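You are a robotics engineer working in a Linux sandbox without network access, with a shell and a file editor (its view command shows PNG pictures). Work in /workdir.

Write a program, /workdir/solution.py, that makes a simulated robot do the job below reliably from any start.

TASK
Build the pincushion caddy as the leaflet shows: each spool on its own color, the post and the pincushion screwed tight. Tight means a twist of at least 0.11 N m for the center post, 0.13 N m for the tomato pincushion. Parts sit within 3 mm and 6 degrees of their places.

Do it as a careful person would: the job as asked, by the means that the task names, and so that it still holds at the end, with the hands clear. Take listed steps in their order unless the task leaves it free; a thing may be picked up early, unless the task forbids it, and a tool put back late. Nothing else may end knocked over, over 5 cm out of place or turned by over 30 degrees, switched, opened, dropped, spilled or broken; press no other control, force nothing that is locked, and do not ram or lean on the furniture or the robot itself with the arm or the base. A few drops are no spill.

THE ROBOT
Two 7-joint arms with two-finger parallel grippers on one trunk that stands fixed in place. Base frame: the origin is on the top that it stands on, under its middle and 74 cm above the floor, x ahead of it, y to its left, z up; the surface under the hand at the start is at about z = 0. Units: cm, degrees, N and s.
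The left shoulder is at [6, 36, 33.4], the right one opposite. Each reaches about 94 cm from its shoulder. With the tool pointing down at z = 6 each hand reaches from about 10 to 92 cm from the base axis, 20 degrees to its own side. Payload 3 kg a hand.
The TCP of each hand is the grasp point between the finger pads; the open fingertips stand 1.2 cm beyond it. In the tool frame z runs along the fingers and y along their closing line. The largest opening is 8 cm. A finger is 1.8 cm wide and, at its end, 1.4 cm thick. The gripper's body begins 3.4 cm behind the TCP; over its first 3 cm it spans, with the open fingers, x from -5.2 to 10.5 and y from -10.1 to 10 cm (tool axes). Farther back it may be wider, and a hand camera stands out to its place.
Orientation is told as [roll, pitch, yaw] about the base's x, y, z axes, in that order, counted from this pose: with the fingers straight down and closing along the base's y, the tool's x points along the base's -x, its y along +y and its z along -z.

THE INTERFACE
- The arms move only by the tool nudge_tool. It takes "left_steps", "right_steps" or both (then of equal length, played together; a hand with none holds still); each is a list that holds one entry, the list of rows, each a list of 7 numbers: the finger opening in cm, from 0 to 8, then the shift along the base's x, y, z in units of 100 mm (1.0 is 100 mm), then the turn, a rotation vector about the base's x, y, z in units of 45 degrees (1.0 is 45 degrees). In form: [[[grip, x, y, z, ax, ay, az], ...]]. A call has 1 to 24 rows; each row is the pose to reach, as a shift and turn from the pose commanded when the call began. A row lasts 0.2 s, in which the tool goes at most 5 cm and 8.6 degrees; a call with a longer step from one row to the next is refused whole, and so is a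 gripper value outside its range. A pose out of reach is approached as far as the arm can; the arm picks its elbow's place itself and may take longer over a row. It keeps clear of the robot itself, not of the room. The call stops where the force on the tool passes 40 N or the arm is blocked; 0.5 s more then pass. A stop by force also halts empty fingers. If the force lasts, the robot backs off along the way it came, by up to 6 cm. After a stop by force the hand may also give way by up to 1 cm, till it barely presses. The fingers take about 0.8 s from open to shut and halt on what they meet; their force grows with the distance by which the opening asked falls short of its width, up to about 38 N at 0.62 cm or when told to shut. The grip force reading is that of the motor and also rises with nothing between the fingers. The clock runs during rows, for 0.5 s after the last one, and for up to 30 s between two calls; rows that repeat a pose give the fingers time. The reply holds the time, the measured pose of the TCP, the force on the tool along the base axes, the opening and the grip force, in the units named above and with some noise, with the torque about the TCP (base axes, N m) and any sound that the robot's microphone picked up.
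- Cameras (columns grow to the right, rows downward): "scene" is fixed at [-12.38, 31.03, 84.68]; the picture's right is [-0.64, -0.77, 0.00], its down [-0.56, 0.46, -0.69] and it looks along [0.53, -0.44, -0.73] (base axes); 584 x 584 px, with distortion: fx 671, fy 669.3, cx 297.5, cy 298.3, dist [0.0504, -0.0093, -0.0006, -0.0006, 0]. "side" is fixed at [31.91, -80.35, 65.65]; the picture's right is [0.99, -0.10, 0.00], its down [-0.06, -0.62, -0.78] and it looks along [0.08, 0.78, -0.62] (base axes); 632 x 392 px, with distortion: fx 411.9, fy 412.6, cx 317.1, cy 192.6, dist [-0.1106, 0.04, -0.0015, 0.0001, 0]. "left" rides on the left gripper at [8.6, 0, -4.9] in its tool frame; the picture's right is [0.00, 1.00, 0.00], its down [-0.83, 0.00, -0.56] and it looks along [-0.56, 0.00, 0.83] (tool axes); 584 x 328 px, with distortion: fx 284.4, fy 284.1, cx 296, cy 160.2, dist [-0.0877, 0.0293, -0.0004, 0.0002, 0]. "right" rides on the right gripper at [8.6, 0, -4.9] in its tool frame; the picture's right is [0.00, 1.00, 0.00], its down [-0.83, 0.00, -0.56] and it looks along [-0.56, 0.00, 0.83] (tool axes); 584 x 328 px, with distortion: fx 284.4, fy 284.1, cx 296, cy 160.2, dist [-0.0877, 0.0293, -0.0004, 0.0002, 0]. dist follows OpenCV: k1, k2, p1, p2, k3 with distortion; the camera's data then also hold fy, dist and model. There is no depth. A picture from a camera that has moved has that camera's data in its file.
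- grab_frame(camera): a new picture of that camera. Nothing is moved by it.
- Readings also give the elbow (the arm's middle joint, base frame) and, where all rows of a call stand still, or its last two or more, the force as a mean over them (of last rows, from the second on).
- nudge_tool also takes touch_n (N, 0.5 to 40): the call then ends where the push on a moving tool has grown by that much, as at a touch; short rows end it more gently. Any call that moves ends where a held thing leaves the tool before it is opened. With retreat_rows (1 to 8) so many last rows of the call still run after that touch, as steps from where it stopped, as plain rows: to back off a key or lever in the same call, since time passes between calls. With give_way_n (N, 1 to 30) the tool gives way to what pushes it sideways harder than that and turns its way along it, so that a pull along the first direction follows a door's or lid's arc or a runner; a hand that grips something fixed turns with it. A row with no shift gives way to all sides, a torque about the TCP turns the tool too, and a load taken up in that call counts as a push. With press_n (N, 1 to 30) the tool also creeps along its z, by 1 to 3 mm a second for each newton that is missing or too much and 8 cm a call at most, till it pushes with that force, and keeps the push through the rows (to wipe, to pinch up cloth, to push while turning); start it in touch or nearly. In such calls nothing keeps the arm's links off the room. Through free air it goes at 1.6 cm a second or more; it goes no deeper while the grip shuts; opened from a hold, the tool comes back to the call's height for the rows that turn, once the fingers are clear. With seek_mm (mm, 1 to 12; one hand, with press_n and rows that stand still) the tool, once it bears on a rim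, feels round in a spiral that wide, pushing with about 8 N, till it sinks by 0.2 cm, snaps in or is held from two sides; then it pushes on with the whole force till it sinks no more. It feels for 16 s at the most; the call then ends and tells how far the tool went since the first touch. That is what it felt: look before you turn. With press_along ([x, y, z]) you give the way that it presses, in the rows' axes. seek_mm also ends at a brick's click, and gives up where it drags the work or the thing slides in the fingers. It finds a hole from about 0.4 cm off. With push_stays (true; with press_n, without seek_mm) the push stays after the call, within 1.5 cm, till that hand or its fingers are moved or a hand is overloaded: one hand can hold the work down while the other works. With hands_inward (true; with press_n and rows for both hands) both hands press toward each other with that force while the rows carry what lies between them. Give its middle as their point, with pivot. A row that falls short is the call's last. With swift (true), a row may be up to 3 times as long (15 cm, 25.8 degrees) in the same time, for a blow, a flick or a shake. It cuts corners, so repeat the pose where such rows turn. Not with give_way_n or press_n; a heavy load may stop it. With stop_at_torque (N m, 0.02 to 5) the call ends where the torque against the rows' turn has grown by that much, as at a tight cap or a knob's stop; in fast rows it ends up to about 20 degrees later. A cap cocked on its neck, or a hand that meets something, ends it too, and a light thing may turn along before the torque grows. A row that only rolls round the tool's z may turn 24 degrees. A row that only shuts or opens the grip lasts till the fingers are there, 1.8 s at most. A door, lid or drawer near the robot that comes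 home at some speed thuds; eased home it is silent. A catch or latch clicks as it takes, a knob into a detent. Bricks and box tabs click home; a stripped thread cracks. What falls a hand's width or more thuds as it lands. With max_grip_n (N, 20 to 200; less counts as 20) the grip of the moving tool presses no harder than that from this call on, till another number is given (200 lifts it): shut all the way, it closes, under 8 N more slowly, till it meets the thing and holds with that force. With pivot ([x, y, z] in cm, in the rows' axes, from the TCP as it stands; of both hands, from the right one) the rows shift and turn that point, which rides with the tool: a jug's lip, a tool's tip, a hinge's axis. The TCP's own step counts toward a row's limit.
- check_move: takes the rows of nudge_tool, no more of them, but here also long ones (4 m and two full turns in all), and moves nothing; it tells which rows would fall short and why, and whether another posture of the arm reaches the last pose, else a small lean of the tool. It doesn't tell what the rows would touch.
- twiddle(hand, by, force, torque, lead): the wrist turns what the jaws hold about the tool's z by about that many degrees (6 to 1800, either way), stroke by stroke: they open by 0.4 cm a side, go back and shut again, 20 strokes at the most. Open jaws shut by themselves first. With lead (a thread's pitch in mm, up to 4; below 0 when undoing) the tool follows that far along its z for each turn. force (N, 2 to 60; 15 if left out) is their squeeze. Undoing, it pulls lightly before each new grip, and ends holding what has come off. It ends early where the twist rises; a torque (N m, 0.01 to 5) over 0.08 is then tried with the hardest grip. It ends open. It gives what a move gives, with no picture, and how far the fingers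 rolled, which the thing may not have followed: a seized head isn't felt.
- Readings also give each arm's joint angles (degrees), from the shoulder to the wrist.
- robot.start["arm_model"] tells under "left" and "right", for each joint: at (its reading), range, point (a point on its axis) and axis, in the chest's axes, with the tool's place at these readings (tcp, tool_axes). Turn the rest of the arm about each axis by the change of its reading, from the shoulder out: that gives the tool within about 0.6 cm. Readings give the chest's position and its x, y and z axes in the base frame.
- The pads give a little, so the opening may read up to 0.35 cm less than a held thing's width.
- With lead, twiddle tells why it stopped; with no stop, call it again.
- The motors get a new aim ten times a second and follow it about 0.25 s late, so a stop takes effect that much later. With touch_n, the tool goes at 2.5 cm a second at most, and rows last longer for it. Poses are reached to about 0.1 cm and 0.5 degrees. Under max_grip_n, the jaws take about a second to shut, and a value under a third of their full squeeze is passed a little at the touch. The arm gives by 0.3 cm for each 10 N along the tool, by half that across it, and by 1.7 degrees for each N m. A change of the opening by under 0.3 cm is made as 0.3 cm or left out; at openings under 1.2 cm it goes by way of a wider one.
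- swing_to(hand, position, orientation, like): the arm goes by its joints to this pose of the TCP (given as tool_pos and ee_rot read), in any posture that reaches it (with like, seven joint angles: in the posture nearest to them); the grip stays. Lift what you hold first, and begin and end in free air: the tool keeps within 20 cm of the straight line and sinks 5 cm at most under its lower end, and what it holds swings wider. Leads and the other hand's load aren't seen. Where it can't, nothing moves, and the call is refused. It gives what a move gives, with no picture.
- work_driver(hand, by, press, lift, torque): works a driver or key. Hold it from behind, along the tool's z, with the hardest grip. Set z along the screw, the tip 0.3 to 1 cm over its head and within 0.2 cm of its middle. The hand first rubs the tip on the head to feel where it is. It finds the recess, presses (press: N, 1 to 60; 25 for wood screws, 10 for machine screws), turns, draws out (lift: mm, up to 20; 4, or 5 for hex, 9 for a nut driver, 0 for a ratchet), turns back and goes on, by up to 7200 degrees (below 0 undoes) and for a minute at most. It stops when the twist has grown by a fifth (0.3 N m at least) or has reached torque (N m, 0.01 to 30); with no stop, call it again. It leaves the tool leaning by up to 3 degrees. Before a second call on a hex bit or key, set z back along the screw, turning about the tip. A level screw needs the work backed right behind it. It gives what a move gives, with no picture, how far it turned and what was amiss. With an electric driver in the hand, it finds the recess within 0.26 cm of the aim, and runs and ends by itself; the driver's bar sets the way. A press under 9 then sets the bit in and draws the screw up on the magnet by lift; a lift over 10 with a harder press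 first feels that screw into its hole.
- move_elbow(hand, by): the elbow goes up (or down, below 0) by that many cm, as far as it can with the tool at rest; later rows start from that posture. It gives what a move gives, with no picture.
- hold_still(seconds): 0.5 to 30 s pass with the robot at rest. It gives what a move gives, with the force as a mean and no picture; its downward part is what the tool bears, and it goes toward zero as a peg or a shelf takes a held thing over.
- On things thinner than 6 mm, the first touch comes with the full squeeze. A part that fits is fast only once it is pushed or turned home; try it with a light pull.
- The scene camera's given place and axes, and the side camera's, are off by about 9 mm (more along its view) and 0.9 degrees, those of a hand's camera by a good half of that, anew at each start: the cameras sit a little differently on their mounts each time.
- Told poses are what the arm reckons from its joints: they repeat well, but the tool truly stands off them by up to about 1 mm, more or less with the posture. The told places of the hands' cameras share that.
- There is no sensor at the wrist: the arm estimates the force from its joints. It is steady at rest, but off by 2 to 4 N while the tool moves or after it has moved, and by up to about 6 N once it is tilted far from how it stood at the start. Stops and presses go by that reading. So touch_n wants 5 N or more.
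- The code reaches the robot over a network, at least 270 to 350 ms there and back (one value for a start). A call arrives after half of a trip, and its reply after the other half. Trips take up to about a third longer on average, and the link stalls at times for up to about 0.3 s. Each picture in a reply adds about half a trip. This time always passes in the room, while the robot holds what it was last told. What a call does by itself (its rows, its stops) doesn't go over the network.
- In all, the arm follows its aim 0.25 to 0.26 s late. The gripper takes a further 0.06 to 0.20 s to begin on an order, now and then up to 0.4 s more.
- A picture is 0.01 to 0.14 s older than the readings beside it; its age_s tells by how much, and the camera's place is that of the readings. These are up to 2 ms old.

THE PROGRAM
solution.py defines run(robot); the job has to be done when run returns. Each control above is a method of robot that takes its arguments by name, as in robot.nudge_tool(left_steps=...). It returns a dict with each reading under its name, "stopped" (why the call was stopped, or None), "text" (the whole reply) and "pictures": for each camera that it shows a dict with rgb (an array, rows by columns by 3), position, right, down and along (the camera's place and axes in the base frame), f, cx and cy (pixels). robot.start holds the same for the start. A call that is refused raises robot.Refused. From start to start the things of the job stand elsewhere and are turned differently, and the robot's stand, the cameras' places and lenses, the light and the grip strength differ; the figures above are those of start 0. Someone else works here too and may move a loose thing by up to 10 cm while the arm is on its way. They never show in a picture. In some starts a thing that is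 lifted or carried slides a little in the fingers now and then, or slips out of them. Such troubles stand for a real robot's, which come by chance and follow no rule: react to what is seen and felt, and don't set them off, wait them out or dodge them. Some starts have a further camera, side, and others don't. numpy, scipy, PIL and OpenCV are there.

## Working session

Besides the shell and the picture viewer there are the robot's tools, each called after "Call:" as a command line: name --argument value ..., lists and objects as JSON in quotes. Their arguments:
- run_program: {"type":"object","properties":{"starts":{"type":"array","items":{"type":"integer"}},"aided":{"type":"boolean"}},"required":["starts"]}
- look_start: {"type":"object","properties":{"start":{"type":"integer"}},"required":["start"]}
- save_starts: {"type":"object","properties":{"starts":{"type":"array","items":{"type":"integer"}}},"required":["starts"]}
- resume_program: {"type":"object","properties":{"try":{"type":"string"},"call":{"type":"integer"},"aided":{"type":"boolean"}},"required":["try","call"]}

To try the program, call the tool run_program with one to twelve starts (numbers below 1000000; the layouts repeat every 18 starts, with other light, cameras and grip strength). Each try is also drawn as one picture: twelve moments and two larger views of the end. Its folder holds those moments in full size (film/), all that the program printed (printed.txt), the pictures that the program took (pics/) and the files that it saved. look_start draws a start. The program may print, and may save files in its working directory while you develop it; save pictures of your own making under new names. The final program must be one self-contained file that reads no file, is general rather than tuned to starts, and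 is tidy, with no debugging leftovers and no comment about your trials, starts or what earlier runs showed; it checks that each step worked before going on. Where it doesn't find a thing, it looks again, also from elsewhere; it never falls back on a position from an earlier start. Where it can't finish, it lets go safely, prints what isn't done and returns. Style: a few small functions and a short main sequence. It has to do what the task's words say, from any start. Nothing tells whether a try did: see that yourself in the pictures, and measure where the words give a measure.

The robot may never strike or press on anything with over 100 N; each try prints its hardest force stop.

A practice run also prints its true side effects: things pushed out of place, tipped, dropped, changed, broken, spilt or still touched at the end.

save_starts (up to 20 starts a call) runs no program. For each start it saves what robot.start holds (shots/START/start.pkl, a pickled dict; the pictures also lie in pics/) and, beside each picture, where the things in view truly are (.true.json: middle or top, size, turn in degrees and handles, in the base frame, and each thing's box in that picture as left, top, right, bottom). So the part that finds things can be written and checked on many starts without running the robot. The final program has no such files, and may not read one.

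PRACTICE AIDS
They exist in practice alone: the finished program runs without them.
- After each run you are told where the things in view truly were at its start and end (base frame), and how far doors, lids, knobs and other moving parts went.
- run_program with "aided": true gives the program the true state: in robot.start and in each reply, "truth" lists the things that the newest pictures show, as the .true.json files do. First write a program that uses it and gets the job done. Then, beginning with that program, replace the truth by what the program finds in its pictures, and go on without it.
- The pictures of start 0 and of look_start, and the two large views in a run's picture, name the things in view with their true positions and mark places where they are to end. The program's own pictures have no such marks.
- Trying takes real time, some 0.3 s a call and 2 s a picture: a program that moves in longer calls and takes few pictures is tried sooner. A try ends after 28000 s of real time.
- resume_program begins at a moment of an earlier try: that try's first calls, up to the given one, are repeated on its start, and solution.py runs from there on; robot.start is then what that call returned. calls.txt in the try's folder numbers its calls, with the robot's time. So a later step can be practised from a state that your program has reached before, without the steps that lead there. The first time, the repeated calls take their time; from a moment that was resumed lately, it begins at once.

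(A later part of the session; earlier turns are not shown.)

```bash
cd /workdir && sed -n 900,1335p solution.py
```

```text
            share = colour_share(part.shape, T, views, evidence)
            if share > 0.2 and fit > 0.3 and fit + share / 2 > least:
                best, least = T, fit + share / 2 + 0.08
            if least > 1.3:
                break
        return best

    def find(self, part, views, anywhere=False):
        """Looks for a part that isn't held, and lets it rest on the table, its pin or its stud."""
        before, others = np.eye(4) if part.T is None else part.T, self.placed(part)
        T = part.T = self.fit(part, views, LOOSE * (1.5 if anywhere else 1), others, anywhere)
        if T is None:
            return
        if abs(T[2, 2]) > np.cos(np.radians(part.doubt)):
            part.T = aligned(T, UP * np.sign(T[2, 2]))
            upright = self.fit(part, views, LOOSE * (1, 1, 1, 1e-3, 1e-3, 1), others)
            T = T if upright is None else upright
        elif 90 in part.lying and abs(T[2, 2]) < 0.25:
            T = aligned(T, T[:3, 2] * (1, 1, 0))
        skin = np.pad(apply(T, part.shape.skin[:, :3]), ((0, 0), (0, 1)))
        sunk = -clearance(skin, [(at, half) for at, half in self.solids(part) if at[2, 3] < 0.8])
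        ray = views[-1].camera[:3, 3] - T[:3, 3]
        part.put_at(frame(ray / ray[2] * max(sunk, 0)) @ T, before)
        if self.height_over_seat(part) < part.entry + 0.5:
            self.follow_base(views)
            part.T[:2, 3] = (self.base @ part.seat)[:2, 3]
            part.T = refine(part.shape, part.T, views, (1e-4, 1e-4, 0.5, 1e-4, 1e-4, 1e-4), self.solids(part))[0]

    def height_over_seat(self, part):
        """Infinite unless the part stands upright over its seat."""
        if part.T is None or abs(part.T[2, 2]) < 0.999:
            return np.inf
        off = part.T[:3, 3] - (self.base @ part.seat)[:3, 3]
        return off[2] if norm(off[:2]) < 0.45 and off[2] > -0.7 else np.inf

    def inspect(self, part):
        """Looks at a part from nearby and from two sides."""
        views = []
        for arm, lean in itertools.product((self.arm, self.arm.other), (15, 40)):
            if len(views) < 2:
                arm.fingers(0)
                views += self.overlook(arm, part.T[:3, 3], 30, lean, range(0, 360, 30))
        if views:
            self.find(part, views)
        if part.T is None:
            raise Setback(f"the {part.name} isn't where it was")

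    def survey(self, wanted):
        """Looks everything over, and farther round until the wanted part shows."""
        views = self.sweep(self.arm)
        try:
            self.follow_base(views)
        except Setback:
            T = find_standing("base", BASE, self.base[:3, 3], 12, views)
            turns = [T @ frame(yaw=yaw) for yaw in (0, 90, 180, 270)]
            self.base = max(turns, key=lambda turn: turn[:3, 0] @ self.base[:3, 0])
            self.follow_base(views)
        self.find_loose(views, wanted)
        for x, y in ((45, 20), (15, 20), (30, 50), (30, -50), (15, -20), (45, -20)):
            if wanted.T is not None:
                return
            arm = self.arms[int(y < 0)]
            arm.fingers(0)
            views = self.overlook(arm, (x, y, 0), 45, 0) + self.overlook(arm, (x, y * 0.7, 0), 50, 15)
            if views:
                self.find(wanted, views, True)
        if wanted.T is None:
            raise Setback(f"the {wanted.name} is nowhere in sight")


# ---------------------------------------------------------------- handling the parts

HIGH, LIFT = 16.0, 6.0                  # the height for travel, and the first lift
FAR, NEAR = 10.0, 3.5                   # from how far the hand looks at what it is about to grasp
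ELBOW_ROOM, SHOVE = 17.0, 7.0           # how near a part may be in the hand's way, and how far it is pushed
THREAD_PITCH, STOP_TWIST = 0.125, 0.25  # cm a turn, and the N m at which a long stroke ends
LIGHT_GRIP, HARD_GRIP = 20, 200         # N


def opening_for(width):
    return min(8.0, 1.15 * width + 0.9)


def lifted(tool):
    return raised(tool, max(HIGH - tool[2, 3], 0))


def way_in(tool):
    """The frames by which the hand comes to grasp, and lifts."""
    return [lifted(tool @ along_z(-FAR)), tool @ along_z(-NEAR), tool, raised(tool, LIFT)]


def way_out(tool):
    """The frames by which the hand sets a part down, and leaves it."""
    return [lifted(tool)] + way_in(tool)[2::-1]


def way_round(tool):
    """The frames by which the hand comes to a part, and turns it."""
    return way_in(tool)[:3] + [tool @ frame(yaw=45), tool @ frame(yaw=90)]


def best_of(bench, arm, frames, grip, way, solids):
    """Of the frames of a part, the one at which the arm has most room: its cost, it, and the first posture."""
    width, hold = grip
    frames = frames[(frames @ hold)[:, 2, 2] < -0.3]
    paths = np.array([way(T @ hold) for T in frames]).reshape(len(frames), len(way(hold)), 4, 4)
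    gap = clearance(hand_spheres(paths, opening_for(width)), solids + STAND).min(1)
    cost = 2 * np.exp(-np.maximum(gap, 0) / 0.5) + 3 * np.abs(paths[:, 2, 2, 1])
    cost += RANDOM.random(len(cost)) * 0.5 * bench.setbacks
    few = [k for k in (cost + RANDOM.random(len(cost))).argsort() if gap[k] > 0][:30]
    postures, strain = arm.postures(paths[few], solids, opening_for(width), 10) if few else ((), np.inf)
    if np.isinf(strain).all():
        return np.inf, None, None
    best = (cost[few] + strain).argmin()
    return cost[few][best] + strain[best], frames[few][best], postures[best]


def free_spots(bench, part, tilt):
    """Frames for the part on the most open places on and round the boards, well away from the
    shoulders and from the part whose turn it is."""
    grid = [(x, y, 0 if x < 10 and abs(y) < 7 else -1) for x in range(-9, 20, 2) for y in range(-14, 15, 2)]
    spots = np.vstack([apply(T, grid) for T in bench.boards])
    spots = spots[cdist(spots[:, :2], [arm.points[0, :2] for arm in bench.arms]).min(1) > 23]
    due = next(other for other in bench.parts if not other.done)
    if due is not part:
        spots = spots[norm(spots - due.T[:3, 3], axis=1) > ELBOW_ROOM + 2]
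    gap = np.min([np.where(T[2, 3] > spots[:, 2] - 0.2, distance(spots + UP, T, half), np.inf)
                  for T, half in bench.solids(part)], 0)
    spots, gap = spots[gap > 3.5], gap[gap > 3.5]
    liking = np.minimum(gap, 7) - 0.1 * norm(spots - bench.base[:3, 3], axis=1) + 2 * spots[:, 2]
    liking += 2 * RANDOM.random(len(spots))
    lowest = apply(frame(pitch=tilt), part.shape.skin[:, :3])[:, 2].min()
    return np.reshape([frame(spots[k] - lowest * UP, yaw, tilt) for k in liking.argsort()[::-1][:10]
                       for yaw in range(0, 360, 30)], (-1, 4, 4))


def handy_spots(bench, part, tilt):
    """Free spots from which the lying part can be stood up."""
    spots = [best_of(bench, arm, free_spots(bench, part, tilt), part.grips[1], way_in, bench.solids(part))[1]
             for arm in bench.arms * 4]
    return np.reshape([T @ frame(yaw=yaw) for T in spots if T is not None for yaw in (0, 180)], (-1, 4, 4))


def plan(bench, part, grips, goals):
    """The best arm and grip to take the part to one of the goals, or None."""
    options = []
    for (rank, grip), arm in itertools.product(enumerate(grips), bench.arms if len(goals) else ()):
        cost, start, posture = best_of(bench, arm, part.T @ part.turns, grip, way_in, bench.solids(part))
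        if np.isfinite(cost):
            more, goal, goal_posture = best_of(bench, arm, goals, grip, way_out, bench.solids(part))
            options.append((cost + more + 0.7 * rank ** 0.5 + 0.3 * (arm is not bench.arm),
                            arm, grip, start, posture, goal, goal_posture))
    return min((option for option in options if np.isfinite(option[0])), key=lambda option: option[0], default=None)


def approach(bench, arm, part, grip, posture):
    """Brings the open fingers round the part, looking at it twice on the way."""
    width, hold = grip
    arm.fingers(opening_for(width))
    bench.travel(arm, posture)
    for stage in (1, 2):
        before = part.T
        bench.find(part, [bench.look()])
        if part.T is None or norm((part.T - before)[:3, 3]) > 1.5 or part.T[:3, 2] @ before[:3, 2] < 0.9:
            raise Setback(f"the {part.name} isn't where it was")
        if arm.go(way_in(part.T @ hold)[stage], touch_n=10) > 0.4:
            raise Setback(f"the hand can't get to the {part.name}")


def shut_on(arm, part, width, force):
    if abs(arm.fingers(0, max_grip_n=force) - width) > 0.5:
        arm.fingers(opening_for(width))
        raise Setback(f"the fingers missed the {part.name}")


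def check_hold(bench, part):
    """Looks how the part sits in the fingers, where it can only slide along the pads; gives the view."""
    arm, view = bench.arm, bench.look()
    if arm.read("gripper_width") < 1:
        arm.load, part.T = None, None
        raise Setback(f"the {part.name} slipped out")
    between = copy.copy(view)
    between.usable = view.inside
    part.T, closing = arm.tool @ arm.holding, np.abs(arm.holding[1, :3])
    T = bench.fit(part, [between], np.r_[0.52 - 0.5 * closing, 0.005 + 0.2 * closing])
    if T is None:
        raise Setback(f"the {part.name} doesn't sit well in the fingers")
    part.T, arm.holding = T, inv(arm.tool) @ T
    return view


def pick(bench, arm, part, grip, posture):
    """Grasps the part and lifts it to the height for travel."""
    approach(bench, arm, part, grip, posture)
    shut_on(arm, part, grip[0], LIGHT_GRIP)
    arm.holding = inv(grip[1])
    arm.load = (*arm.holding[:3, 3], norm(part.shape.skin[:, :3], axis=1).max())
    for tool in way_in(arm.tool)[::-3]:
        arm.go(tool)


def let_go(arm):
    """Opens the fingers and draws the hand back and up."""
    if arm.grip == 0 and arm.read("gripper_width") > 1:
        arm.fingers(opening_for(arm.read("gripper_width")))
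    arm.load = None
    if arm.tool[2, 3] < HIGH - 1:
        for tool in way_in(arm.tool)[1::-1]:
            arm.go(tool, touch_n=15)


def lower(bench, part, goal, height):
    """Takes the held part down to the height over the goal, or to a touch; gives how far over it it stays."""
    arm = bench.arm
    tool = raised(goal, height) @ inv(arm.holding)
    for _ in range(3):
        if arm.go(tool, 0.12, touch_n=7) < 0.3:
            break
    return arm.tool[2, 3] - tool[2, 3]


def set_down(bench, part, goal):
    arm = bench.arm
    check_hold(bench, part)
    arm.go(raised(goal, 1.0) @ inv(arm.holding), touch_n=10)
    lower(bench, part, goal, -0.15)


def set_on(bench, part, goal):
    """Lines the held part up over its pin or stud and slips it on."""
    arm, on_base = bench.arm, inv(bench.base) @ goal
    for _ in range(3):
        for _ in range(4):
            bench.follow_base([check_hold(bench, part)])
            goal = bench.base @ on_base
            if clearance(hand_spheres(goal @ inv(arm.holding), arm.read("gripper_width")), bench.solids(part)) < 0:
                raise Setback(f"the {part.name} has slid too far in the fingers")
            over = raised(goal, part.entry + 0.7) @ inv(arm.holding)
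            off = norm((over - arm.tool)[:3, 3])
            arm.go(over, touch_n=10)
            if off < 0.25:
                break
        if lower(bench, part, goal, max(part.entry - 0.9, part.rest) - 0.15) < 0.4:
            if part.rest or lower(bench, part, goal, -0.15) < 0.4:
                return
        arm.go(over)
    raise Setback(f"the {part.name} doesn't go on")


def carry(bench, part, option, put):
    """Takes the part to its goal; if it can't be put there, it goes back to where it was."""
    _, arm, grip, start, posture, goal, goal_posture = option
    part.put_at(part.T, start)
    pick(bench, arm, part, grip, posture)
    origin, origin_posture = part.T, arm.joints
    try:
        check_hold(bench, part)
        bench.travel(arm, goal_posture, part)
        put(bench, part, goal)
    except Setback:
        arm.go(lifted(arm.tool))
        if arm.still_holds():
            bench.travel(arm, origin_posture, part)
            for height in (LIFT, 1.0, -0.15):
                lower(bench, part, origin, height)
        raise
    part.T = arm.tool @ arm.holding
    let_go(arm)
    bench.find(part, [bench.look()])


def set_aside(bench, part):
    """Stands the part up on a free spot, or else lays it down anew; tells whether there was a way."""
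    option = plan(bench, part, part.grips[:4], free_spots(bench, part, 0))
    for tilt, spots in itertools.product(part.lying, (handy_spots, free_spots)):
        option = option or plan(bench, part, part.grips, spots(bench, part, tilt))
    if option is not None:
        carry(bench, part, option, set_down)
    return option is not None


def set_home(bench, part):
    """Takes the part from above to its seat; tells whether there was a way."""
    seats = bench.base @ part.seat @ part.turns
    option = plan(bench, part, [grip for grip in part.grips if grip[1][2, 2] < -0.99], seats[seats[:, 2, 2] > 0])
    if option is not None:
        carry(bench, part, option, set_on)
    return option is not None


def shove(bench, part):
    """Pushes the part toward the open with the shut fingers, if there is a way."""
    middle, solids = part.T[:3, 3], bench.solids(part)
    skin = apply(part.T, part.shape.skin[::9, :3]) - middle

    def room(push, lowest):
        swept = np.vstack([middle + skin + k * push for k in (0.5, 0.75, 1)])
        return min(distance(swept, T, half).min() for T, half in solids + STAND if T[2, 3] > lowest)

    pushes = [frame(yaw=yaw)[:3, 0] * SHOVE for yaw in RANDOM.uniform(0, 20) + np.arange(0, 360, 20)]
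    pushes = sorted((push for push in pushes if room(push, 0.3) > -0.3), key=lambda push: -room(push, 3))
    for push, arm in itertools.product(pushes[:14], bench.arms):
        def way(tool):
            return way_in(tool)[:3] + [frame(push) @ tool]

        behind = middle + push / SHOVE * ((skin @ push).min() / SHOVE - 2.2)
        tools = np.array([frame(behind + height * UP, yaw, lean) @ frame(yaw=roll) @ DOWN for height in (0.9, 1.3)
                          for yaw in range(0, 360, 20) for lean in (0, 20, 35, 50) for roll in (0, 180)])
        _, tool, posture = best_of(bench, arm, tools, (0, np.eye(4)), way, solids)
        if tool is not None:
            arm.fingers(0)
            bench.travel(arm, posture)
            return all(arm.go(goal, touch_n=7) < 0.4 for goal in way(tool)[1:])


def advance(bench, part):
    """One move that gets the part onto its seat, or nearer to that."""
    if set_home(bench, part):
        return
    bench.inspect(part)
    gaps = {other: norm((other.T - part.T)[:3, 3]) for other in bench.parts if not other.done and other.T is not None}
    nearest = [other for other in sorted(gaps, key=gaps.get) if gaps[other] < ELBOW_ROOM]
    if not set_home(bench, part) and not any(set_aside(bench, thing) for thing in nearest):
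        shove(bench, part)
        raise Setback(f"there was no way to take hold of the {part.name}")


def stroke(arm, part, angle, **limit):
    """Turns the part to the right and lets go; gives the twist that it took."""
    width = part.grips[0][0]
    shut_on(arm, part, width, HARD_GRIP)
    before = arm.tool
    turns = np.linspace(0, angle, int(angle / 6) + 2)[1:]
    stopped = arm.nudge([(0, 0, -THREAD_PITCH * turn / 360, 0, 0, -turn) for turn in turns], **limit)["stopped"]
    loaded = arm.read("ft_torque")[2]
    arm.fingers(width + 1.1)
    twist = loaded - arm.read("ft_torque")[2]
    back = Rotation.from_matrix((before @ inv(arm.tool))[:3, :3]).as_rotvec(degrees=True)[2]
    arm.nudge([(0, 0, 0, 0, 0, turn) for turn in np.linspace(0, back, int(abs(back) / 20) + 2)[1:]])
    return STOP_TWIST if stopped else twist


def tighten(arm, part):
    """Runs the part down in long strokes and, once it resists, draws it up in short ones. One reading
    can be far off, so it takes several that lie well over the part's twist; gives their mean."""
    firm = []
    for _ in range(50):
        twists = [stroke(arm, part, 90, stop_at_torque=STOP_TWIST)]
        if twists[0] < 0.5 * part.twist:
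            firm = []
            continue
        for _ in range(3):
            twists.append(stroke(arm, part, 8))
            if twists[-1] < 0.5 * part.twist:
                break
            firm, twists = firm + [twist for twist in twists if twist > 1.3 * part.twist], []
            if sum(firm) > 5.5 * part.twist and len(firm) > 1:
                return np.mean(firm)
    raise Setback(f"the {part.name} doesn't get tight")


def screw_down(bench, part):
    """Screws the part tight, and looks that it has come down to its seat."""
    grip = part.grips[0]
    _, start, posture, arm = min(
        [(*best_of(bench, arm, part.T @ part.turns, grip, way_round, bench.solids(part)), arm) for arm in bench.arms],
        key=lambda option: option[0] + (option[3] is not bench.arm))
    if posture is None:
        raise Setback(f"no hand can turn the {part.name}")
    part.put_at(part.T, start)
    approach(bench, arm, part, grip, posture)
    twist = tighten(arm, part)
    let_go(arm)
    bench.find(part, [bench.look()])
    if bench.height_over_seat(part) > 0.25:
        raise Setback(f"the {part.name} isn't screwed home")
    print(f"The {part.name} is tight at {twist:.2f} N m.")


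def install(bench, part):
    """Works at the part until it is seen on its seat, and is tight if it has a thread."""
    if bench.setbacks:
        bench.survey(part)
    for _ in range(9):
        if part.T is None:
            bench.survey(part)
        if bench.height_over_seat(part) < part.rest + 0.3:
            if part.twist:
                screw_down(bench, part)
            part.done = True
            return
        advance(bench, part)
    raise Setback(f"the {part.name} doesn't get to its place")


def persist(bench, step, *arguments):
    """Tries a step until it works, with the hands drawn back after each setback."""
    for bench.setbacks in range(12):
        try:
            return step(bench, *arguments)
        except Setback as setback:
            print(f"Setback: {setback}.")
            withdraw(bench.arm)
    raise Setback("too many setbacks")


def withdraw(arm):
    """Sets down what the hand still holds, right where it is, and draws the hand back."""
    if arm.still_holds():
        arm.go(raised(arm.tool, 1.5 - arm.tool[2, 3]), 0.3, touch_n=7)
    let_go(arm)


def get_ready(bench, arm):
    """Takes the hands up into free air at first, then calibrates the arm's camera and finds all things with it."""
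    if bench.leaflet is None:
        for each in bench.arms:
            each.grip = 0.0
            each.go(raised(each.tool, 42 - each.tool[2, 3]), 3)
            each.go(frame((42 - each.tool[0, 3], 0, 0)) @ each.tool, 3)
    bench.map_out(bench.calibrate(arm))


def run(robot):
    bench = Bench(robot)
    try:
        for arm in bench.arms:
            persist(bench, get_ready, arm)
        for part in bench.parts:
            persist(bench, install, part)
        print("The caddy is built.")
    except Setback as setback:
        print(f"Stopped: {setback}. Not done:", ", ".join(part.name for part in bench.parts if not part.done))
    with contextlib.suppress(Setback):
        bench.arm.swing(PARKED, bench.solids() + OVER_PARTS)
```

```bash
cd /workdir && export OMP_NUM_THREADS=1 OPENBLAS_NUM_THREADS=1; python3 dev/ends.py 038_start133,32,1 038_start140,32,6 038_start141,32,-4 038_start126,32,-4 038_start127,27,-4 038_start128,27,6; grep -n -i "left the tool\|stopped\|thud" runs/038_start127/calls.txt | head; sed -n 1,5p runs/038_start127/calls.txt; cat dev/seq.py
```

```text
1 1.9 s nudge_tool
2 3.5 s nudge_tool
3 5.5 s nudge_tool
4 8.0 s nudge_tool
5 10.4 s swing_to
"""montage of a try's own pictures: run, first call, last call"""
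import sys, glob, numpy as np
from PIL import Image, ImageDraw
r,a,b=sys.argv[1],int(sys.argv[2]),int(sys.argv[3]); W=int(sys.argv[4]) if len(sys.argv)>4 else 292
fs=sorted(glob.glob(f'/workdir/runs/{r}/pics/*.png'),key=lambda f:int(f.split('/')[-1].split('_')[0]))
fs=[f for f in fs if a<=int(f.split('/')[-1].split('_')[0])<=b]
n=1760//W; H=W*328//584
m=Image.new('RGB',(W*min(n,len(fs)),H*((len(fs)+n-1)//n)))
for i,f in enumerate(fs):
    im=Image.open(f).convert('RGB').resize((W,H),Image.LANCZOS); ImageDraw.Draw(im).text((3,3),f.split('/')[-1][:-4],fill=(255,255,0),stroke_width=1,stroke_fill=(0,0,0))
    m.paste(im,((i%n)*W,(i//n)*H))
m.save('/workdir/view/a.png'); print(len(fs))
```

View /workdir/view/a.png

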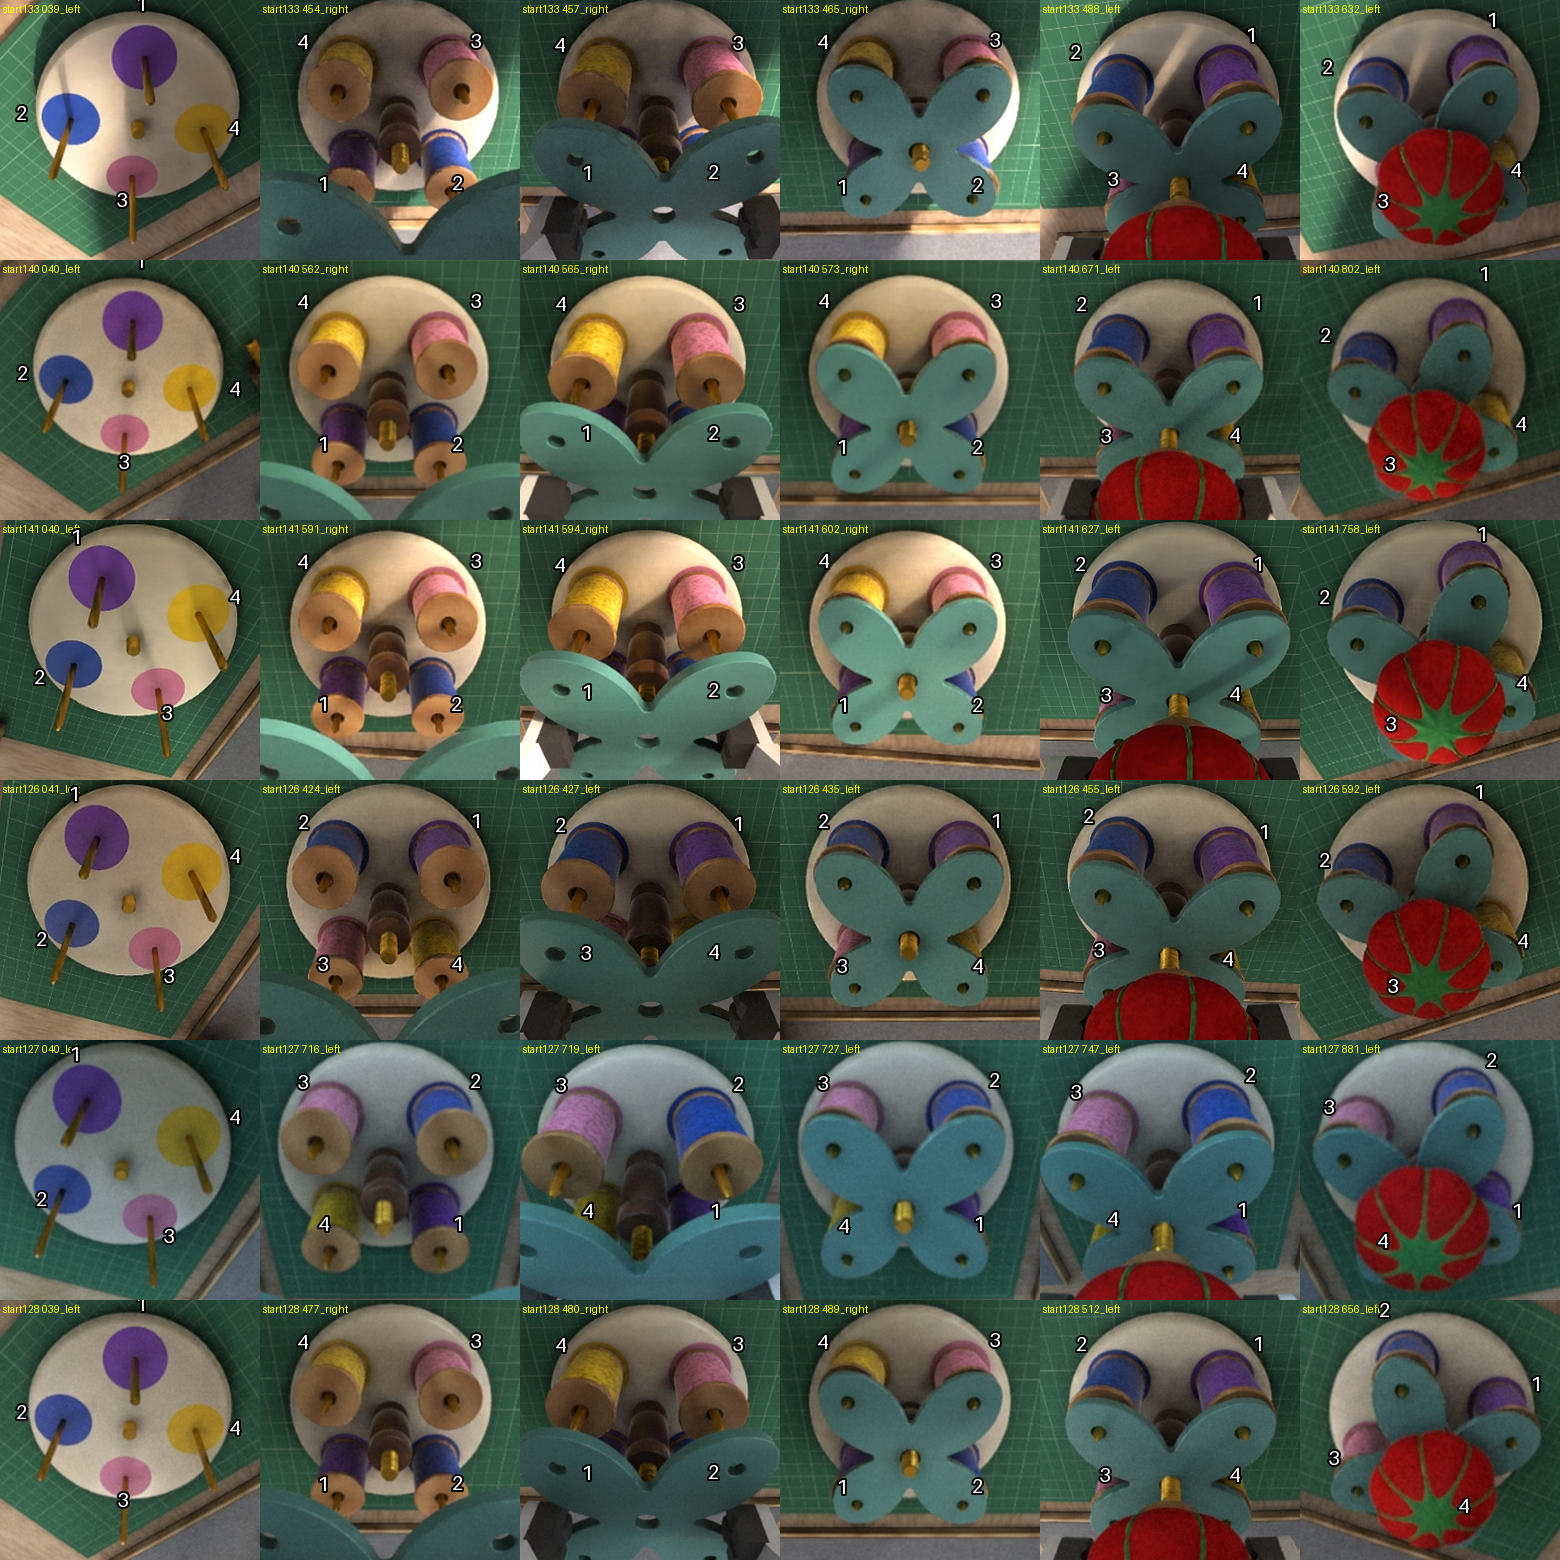

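View /workdir/runs/038_start127/film.png

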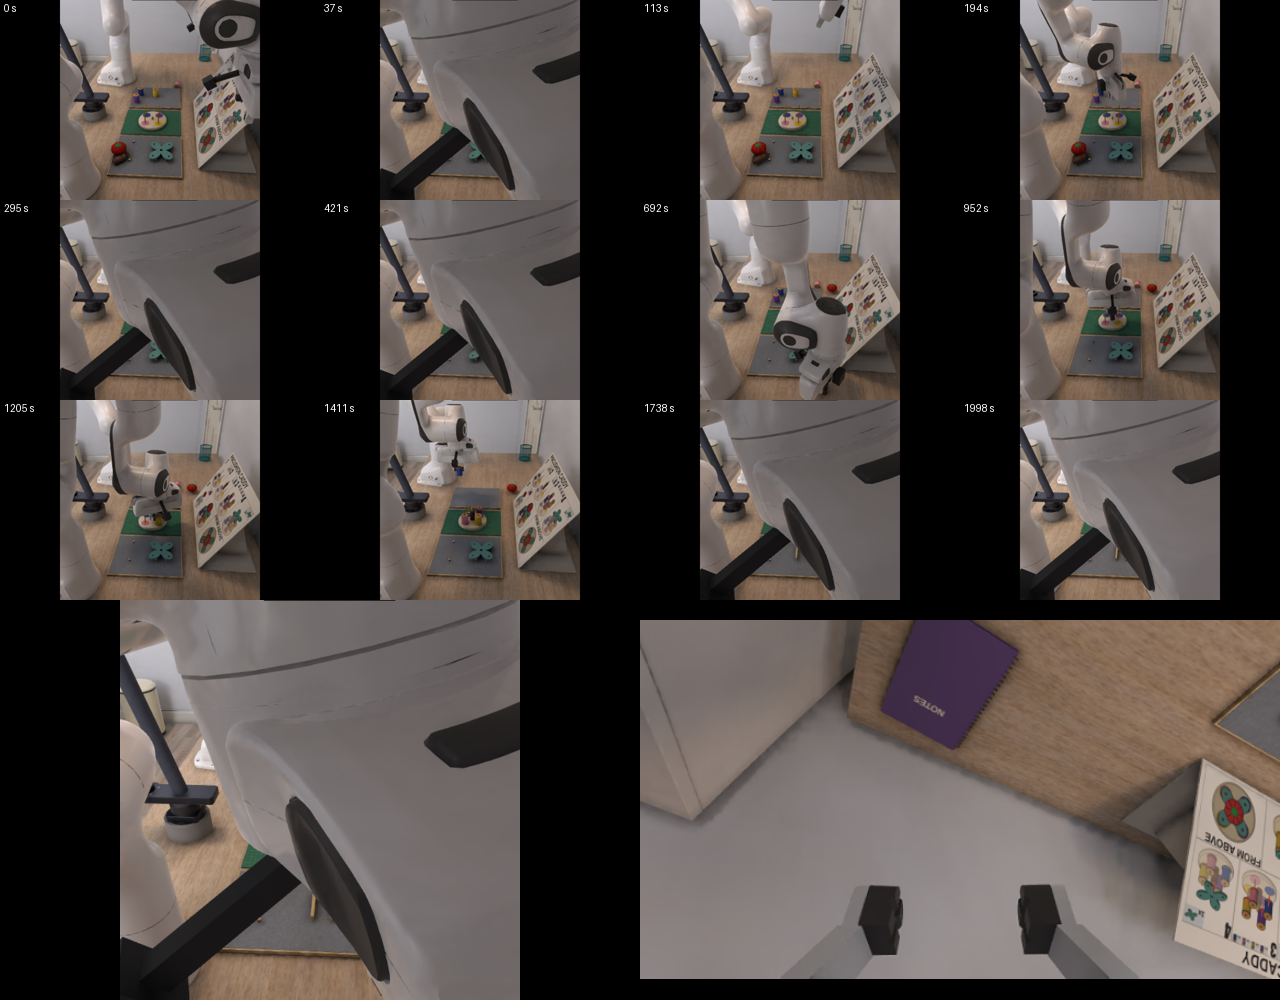

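```bash
cd /workdir && export OMP_NUM_THREADS=1 OPENBLAS_NUM_THREADS=1; python3 dev/seq.py 038_start127 84 330 292; awk '{print $4}' runs/038_start127/calls.txt | sort | uniq -c
```

```text
44
    119 grab_frame
    119 hold_still
    449 nudge_tool
    137 swing_to
```

View /workdir/view/a.png

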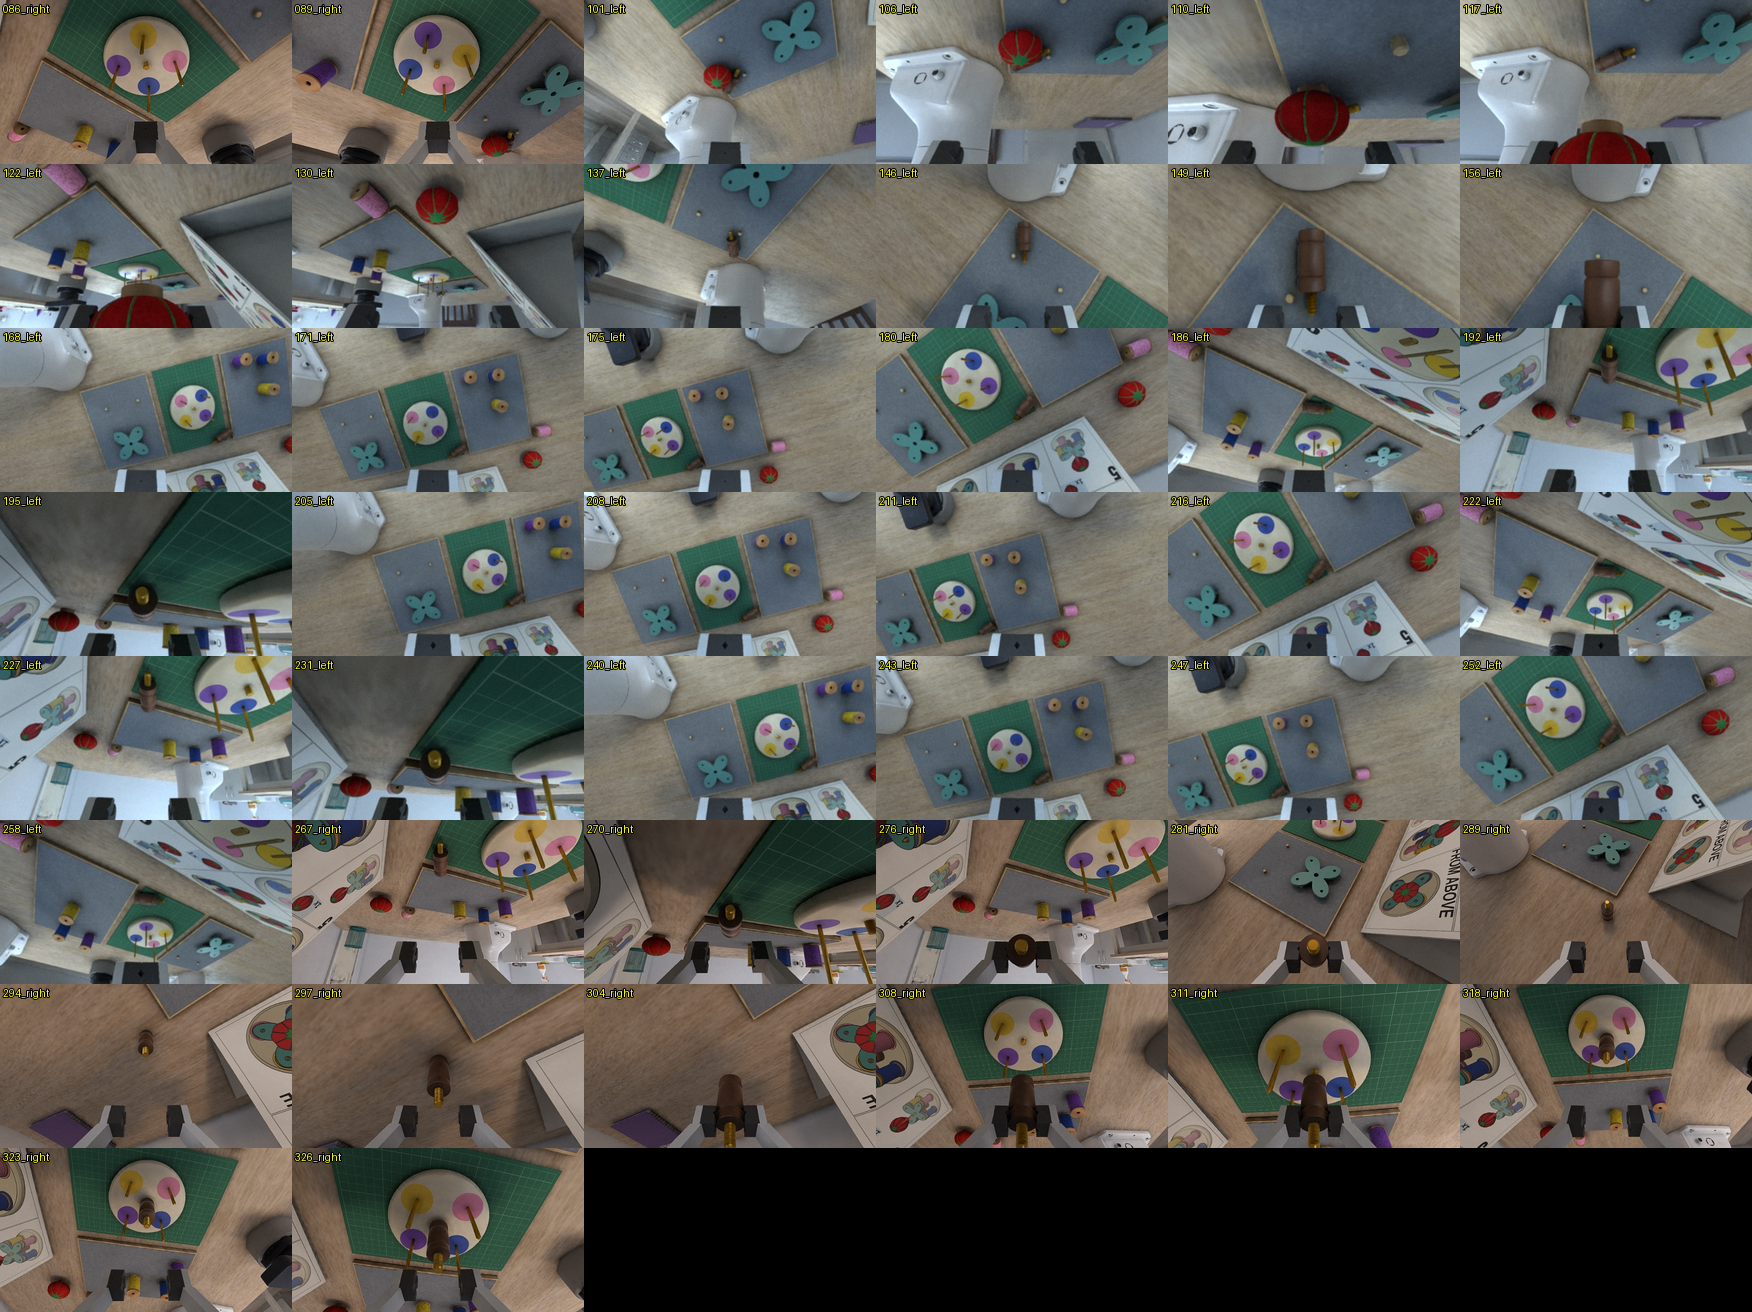

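```bash
cd /workdir && export OMP_NUM_THREADS=1 OPENBLAS_NUM_THREADS=1; python3 dev/seq.py 038_start127 630 750 350
```

```text
23
```

View /workdir/view/a.png

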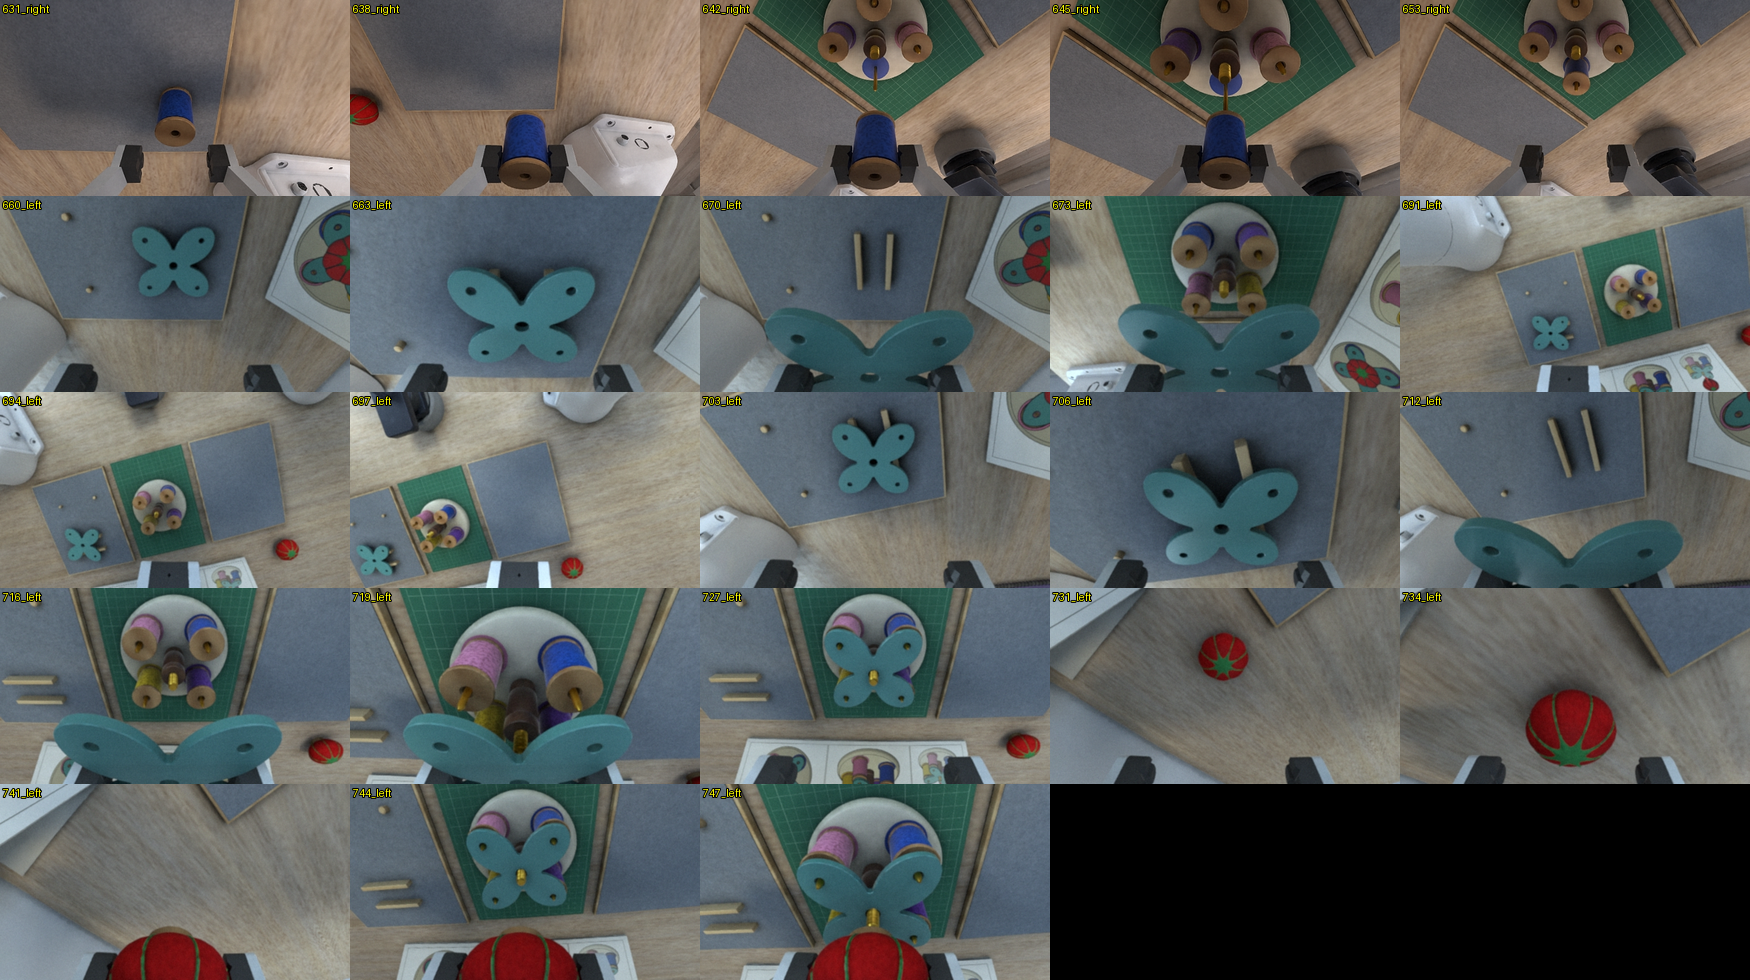

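Call:
run_program --starts '[131,134,135,138,139,142]'

```text
start 131: the program ran to its end; ended at 1419 s after 617 calls; force stops 0; side effects: none; picture: runs/039_start131/film.png
truly, at the start (base frame, cm): silk spool middle [15.2, 24.7, 3.2], turned 173.0 degrees; silk spool middle [17.5, 18.3, 1.7], turned 169.0 degrees; silk spool middle [36.5, 38.1, 3.2], turned 87.0 degrees; silk spool middle [33.9, 22.2, 3.2], turned -130.0 degrees; petal plate middle [31.9, -8.5, 2.5], turned -91.0 degrees; center post middle [27.6, -17.3, 4.2], turned 53.0 degrees; tomato pincushion middle [20.7, -16.6, 3.1], turned -118.0 degrees; caddy leaflet middle [53.9, 12.8, 13.3], turned -99.0 degrees; caddy base middle [27.0, 11.0, 3.8], turned -90.0 degrees; caddy cutting mat middle [27.0, 11.0, 0.2], turned -90.0 degrees; caddy parts board middle [26.9, -8.9, 1.1], turned -91.0 degrees; caddy spool board middle [27.0, 30.5, 0.5], turned -90.0 degrees
truly, at the end (base frame, cm): silk spool middle [24.1, 8.2, 3.8], turned -123.0 degrees; silk spool middle [29.9, 13.8, 3.8], turned -166.0 degrees; silk spool middle [29.7, 8.1, 3.8], turned 121.0 degrees; silk spool middle [24.2, 13.9, 3.8], turned -20.0 degrees; petal plate middle [27.0, 10.9, 6.6], turned -91.0 degrees; center post middle [27.0, 11.0, 4.9], turned 127.0 degrees; tomato pincushion middle [27.0, 11.0, 8.9], turned -125.0 degrees
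The center post is tight at 0.22 N m.
The pincushion is tight at 0.36 N m.
The caddy is built.

start 134: the program ran to its end; ended at 1525 s after 684 calls; force stops 0; side effects: none; picture: runs/039_start134/film.png
truly, at the start (base frame, cm): silk spool middle [43.9, 12.9, 1.7], turned -179.0 degrees; silk spool middle [35.6, 38.0, 1.4], turned -173.0 degrees; silk spool middle [23.8, 20.6, 3.2], turned -64.0 degrees; silk spool middle [40.5, 22.5, 3.2], turned -77.0 degrees; petal plate middle [37.0, -15.7, 2.5], turned -94.0 degrees; center post middle [30.1, -23.5, 4.2], turned -46.0 degrees; tomato pincushion middle [21.6, -20.2, 3.1], turned 95.0 degrees; caddy leaflet middle [61.3, 8.1, 13.3], turned -88.0 degrees; caddy parts board middle [32.0, -15.8, 1.1], turned -94.0 degrees
truly, at the end (base frame, cm): silk spool middle [29.1, 3.2, 3.8], turned 73.0 degrees; silk spool middle [34.8, 8.8, 3.8], turned -140.0 degrees; silk spool middle [34.7, 3.2, 3.8], turned 7.0 degrees; silk spool middle [29.2, 8.9, 3.8], turned -86.0 degrees; petal plate middle [31.9, 6.0, 6.6], turned -91.0 degrees; center post middle [31.9, 6.0, 4.9], turned -13.0 degrees; tomato pincushion middle [31.9, 6.0, 8.9], turned 97.0 degrees
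The center post is tight at 0.29 N m.
Setback: the pink spool slipped out.
The pincushion is tight at 0.39 N m.
The caddy is built.

start 135: the program ran to its end; ended at 1373 s after 610 calls; force stops 0; side effects: none; picture: runs/039_start135/film.png
truly, at the start (base frame, cm): silk spool middle [32.5, 20.2, 3.2], turned 16.0 degrees; silk spool middle [24.1, 22.3, 3.2], turned -119.0 degrees; silk spool middle [25.9, 7.1, 3.2], turned -161.0 degrees; silk spool middle [39.3, 18.8, 3.2], turned 44.0 degrees; petal plate middle [37.4, -23.1, 2.5], turned -90.0 degrees; center post middle [21.7, -15.4, 4.2], turned -101.0 degrees; tomato pincushion middle [21.7, -23.6, 3.1], turned 145.0 degrees; caddy leaflet middle [59.4, -5.1, 13.3], turned -87.0 degrees; caddy parts board middle [32.4, -23.6, 1.1], turned -90.0 degrees; caddy spool board middle [32.1, 16.2, 0.5], turned -92.0 degrees; caddy base middle [32.0, -4.0, 3.8], turned -90.0 degrees; caddy cutting mat middle [32.0, -4.0, 0.2], turned -90.0 degrees
truly, at the end (base frame, cm): silk spool middle [29.1, -6.8, 3.8], turned -82.0 degrees; silk spool middle [34.9, -1.2, 3.8], turned 146.0 degrees; silk spool middle [34.7, -6.8, 3.8], turned -119.0 degrees; silk spool middle [29.1, -1.0, 3.8], turned 50.0 degrees; petal plate middle [31.9, -4.0, 6.6], turned -91.0 degrees; center post middle [32.0, -4.0, 4.9], turned -135.0 degrees; tomato pincushion middle [32.0, -4.0, 8.9], turned -176.0 degrees
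The center post is tight at 0.41 N m.
Setback: the right arm was stopped: stopped (right hand): the held thing left the tool; the commanded pose is now the measured one.
Setback: the right arm was stopped: stopped (right hand): the held thing left the tool; the commanded pose is now the measured one.
The pincushion is tight at 0.27 N m.
The caddy is built.

start 138: the program ran to its end; ended at 1226 s after 537 calls; force stops 0; side effects: none; picture: runs/039_start138/film.png
truly, at the start (base frame, cm): silk spool middle [21.8, 29.1, 1.4], turned 5.0 degrees; silk spool middle [20.6, 20.3, 3.2], turned 62.0 degrees; silk spool middle [31.8, 20.4, 3.2], turned -179.0 degrees; silk spool middle [43.6, 11.9, 3.2], turned 130.0 degrees; petal plate middle [37.2, -23.2, 2.5], turned -90.0 degrees; center post middle [20.4, -16.5, 4.2], turned 60.0 degrees; tomato pincushion middle [23.7, -22.8, 3.1], turned 150.0 degrees; caddy leaflet middle [60.4, -10.0, 13.3], turned -89.0 degrees; caddy parts board middle [32.2, -23.7, 1.1], turned -90.0 degrees; caddy spool board middle [32.0, 15.5, 0.5], turned -90.0 degrees
truly, at the end (base frame, cm): silk spool middle [29.0, -6.8, 3.8], turned -93.0 degrees; silk spool middle [34.9, -1.2, 3.8], turned -12.0 degrees; silk spool middle [34.7, -6.8, 3.8], turned 166.0 degrees; silk spool middle [29.2, -1.1, 3.8], turned -33.0 degrees; petal plate middle [32.0, -4.0, 6.6], turned -91.0 degrees; center post middle [31.9, -4.0, 4.9], turned 52.0 degrees; tomato pincushion middle [31.9, -4.0, 8.9], turned -172.0 degrees
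The center post is tight at 0.19 N m.
The pincushion is tight at 0.28 N m.
The caddy is built.

start 139: the program ran to its end; ended at 1221 s after 543 calls; force stops 0; side effects: none; picture: runs/039_start139/film.png
truly, at the start (base frame, cm): silk spool middle [41.3, 24.1, 3.2], turned -111.0 degrees; silk spool middle [26.8, 8.0, 1.7], turned -180.0 degrees; silk spool middle [42.5, 16.7, 3.2], turned -50.0 degrees; silk spool middle [28.4, 28.7, 3.2], turned 44.0 degrees; petal plate middle [36.8, -20.0, 2.5], turned -92.0 degrees; center post middle [34.3, -12.6, 4.2], turned -179.0 degrees; tomato pincushion middle [21.0, -22.6, 3.1], turned -102.0 degrees; caddy leaflet middle [59.1, -6.0, 13.3], turned -97.0 degrees; caddy spool board middle [32.0, 20.5, 0.5], turned -90.0 degrees; caddy parts board middle [31.8, -20.3, 1.1], turned -92.0 degrees; caddy base middle [32.0, 1.0, 3.8], turned -90.0 degrees; caddy cutting mat middle [32.0, 1.0, 0.2], turned -90.0 degrees
truly, at the end (base frame, cm): silk spool middle [29.2, -1.9, 3.8], turned 94.0 degrees; silk spool middle [34.9, 3.8, 3.8], turned 113.0 degrees; silk spool middle [34.9, -1.9, 3.8], turned -55.0 degrees; silk spool middle [29.2, 3.8, 3.8], turned 98.0 degrees; petal plate middle [32.0, 0.9, 6.6], turned -91.0 degrees; center post middle [32.0, 1.0, 4.9], turned -118.0 degrees; tomato pincushion middle [32.0, 0.9, 8.9], turned -86.0 degrees
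The center post is tight at 0.21 N m.
The pincushion is tight at 0.26 N m.
The caddy is built.

start 142: the program ran to its end; ended at 1494 s after 640 calls; force stops 0; side effects: none; picture: runs/039_start142/film.png
truly, at the start (base frame, cm): silk spool middle [42.2, 25.8, 1.4], turned 94.0 degrees; silk spool middle [21.5, 7.8, 1.7], turned 176.0 degrees; silk spool middle [37.1, 20.3, 3.2], turned -14.0 degrees; silk spool middle [21.7, 27.6, 3.2], turned -116.0 degrees; petal plate middle [32.0, -18.0, 2.5], turned -90.0 degrees; center post middle [17.4, -15.7, 4.2], turned 21.0 degrees; tomato pincushion middle [26.8, -26.6, 3.1], turned 172.0 degrees; caddy leaflet middle [54.6, -4.1, 13.3], turned -87.0 degrees; caddy parts board middle [27.0, -18.5, 1.1], turned -90.0 degrees; caddy base middle [27.0, 1.0, 3.8], turned -90.0 degrees; caddy cutting mat middle [27.0, 1.0, 0.2], turned -90.0 degrees; caddy spool board middle [27.2, 20.8, 0.5], turned -92.0 degrees
truly, at the end (base frame, cm): silk spool middle [24.2, -1.7, 3.8], turned 22.0 degrees; silk spool middle [29.9, 3.9, 3.8], turned -11.0 degrees; silk spool middle [29.9, -1.8, 3.8], turned 94.0 degrees; silk spool middle [24.2, 3.9, 3.8], turned -160.0 degrees; petal plate middle [26.9, 1.1, 6.6], turned -91.0 degrees; center post middle [27.0, 1.1, 4.9], turned 73.0 degrees; tomato pincushion middle [27.0, 1.1, 8.9], turned 148.0 degrees
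The center post is tight at 0.22 N m.
The pincushion is tight at 0.34 N m.
The caddy is built.
```

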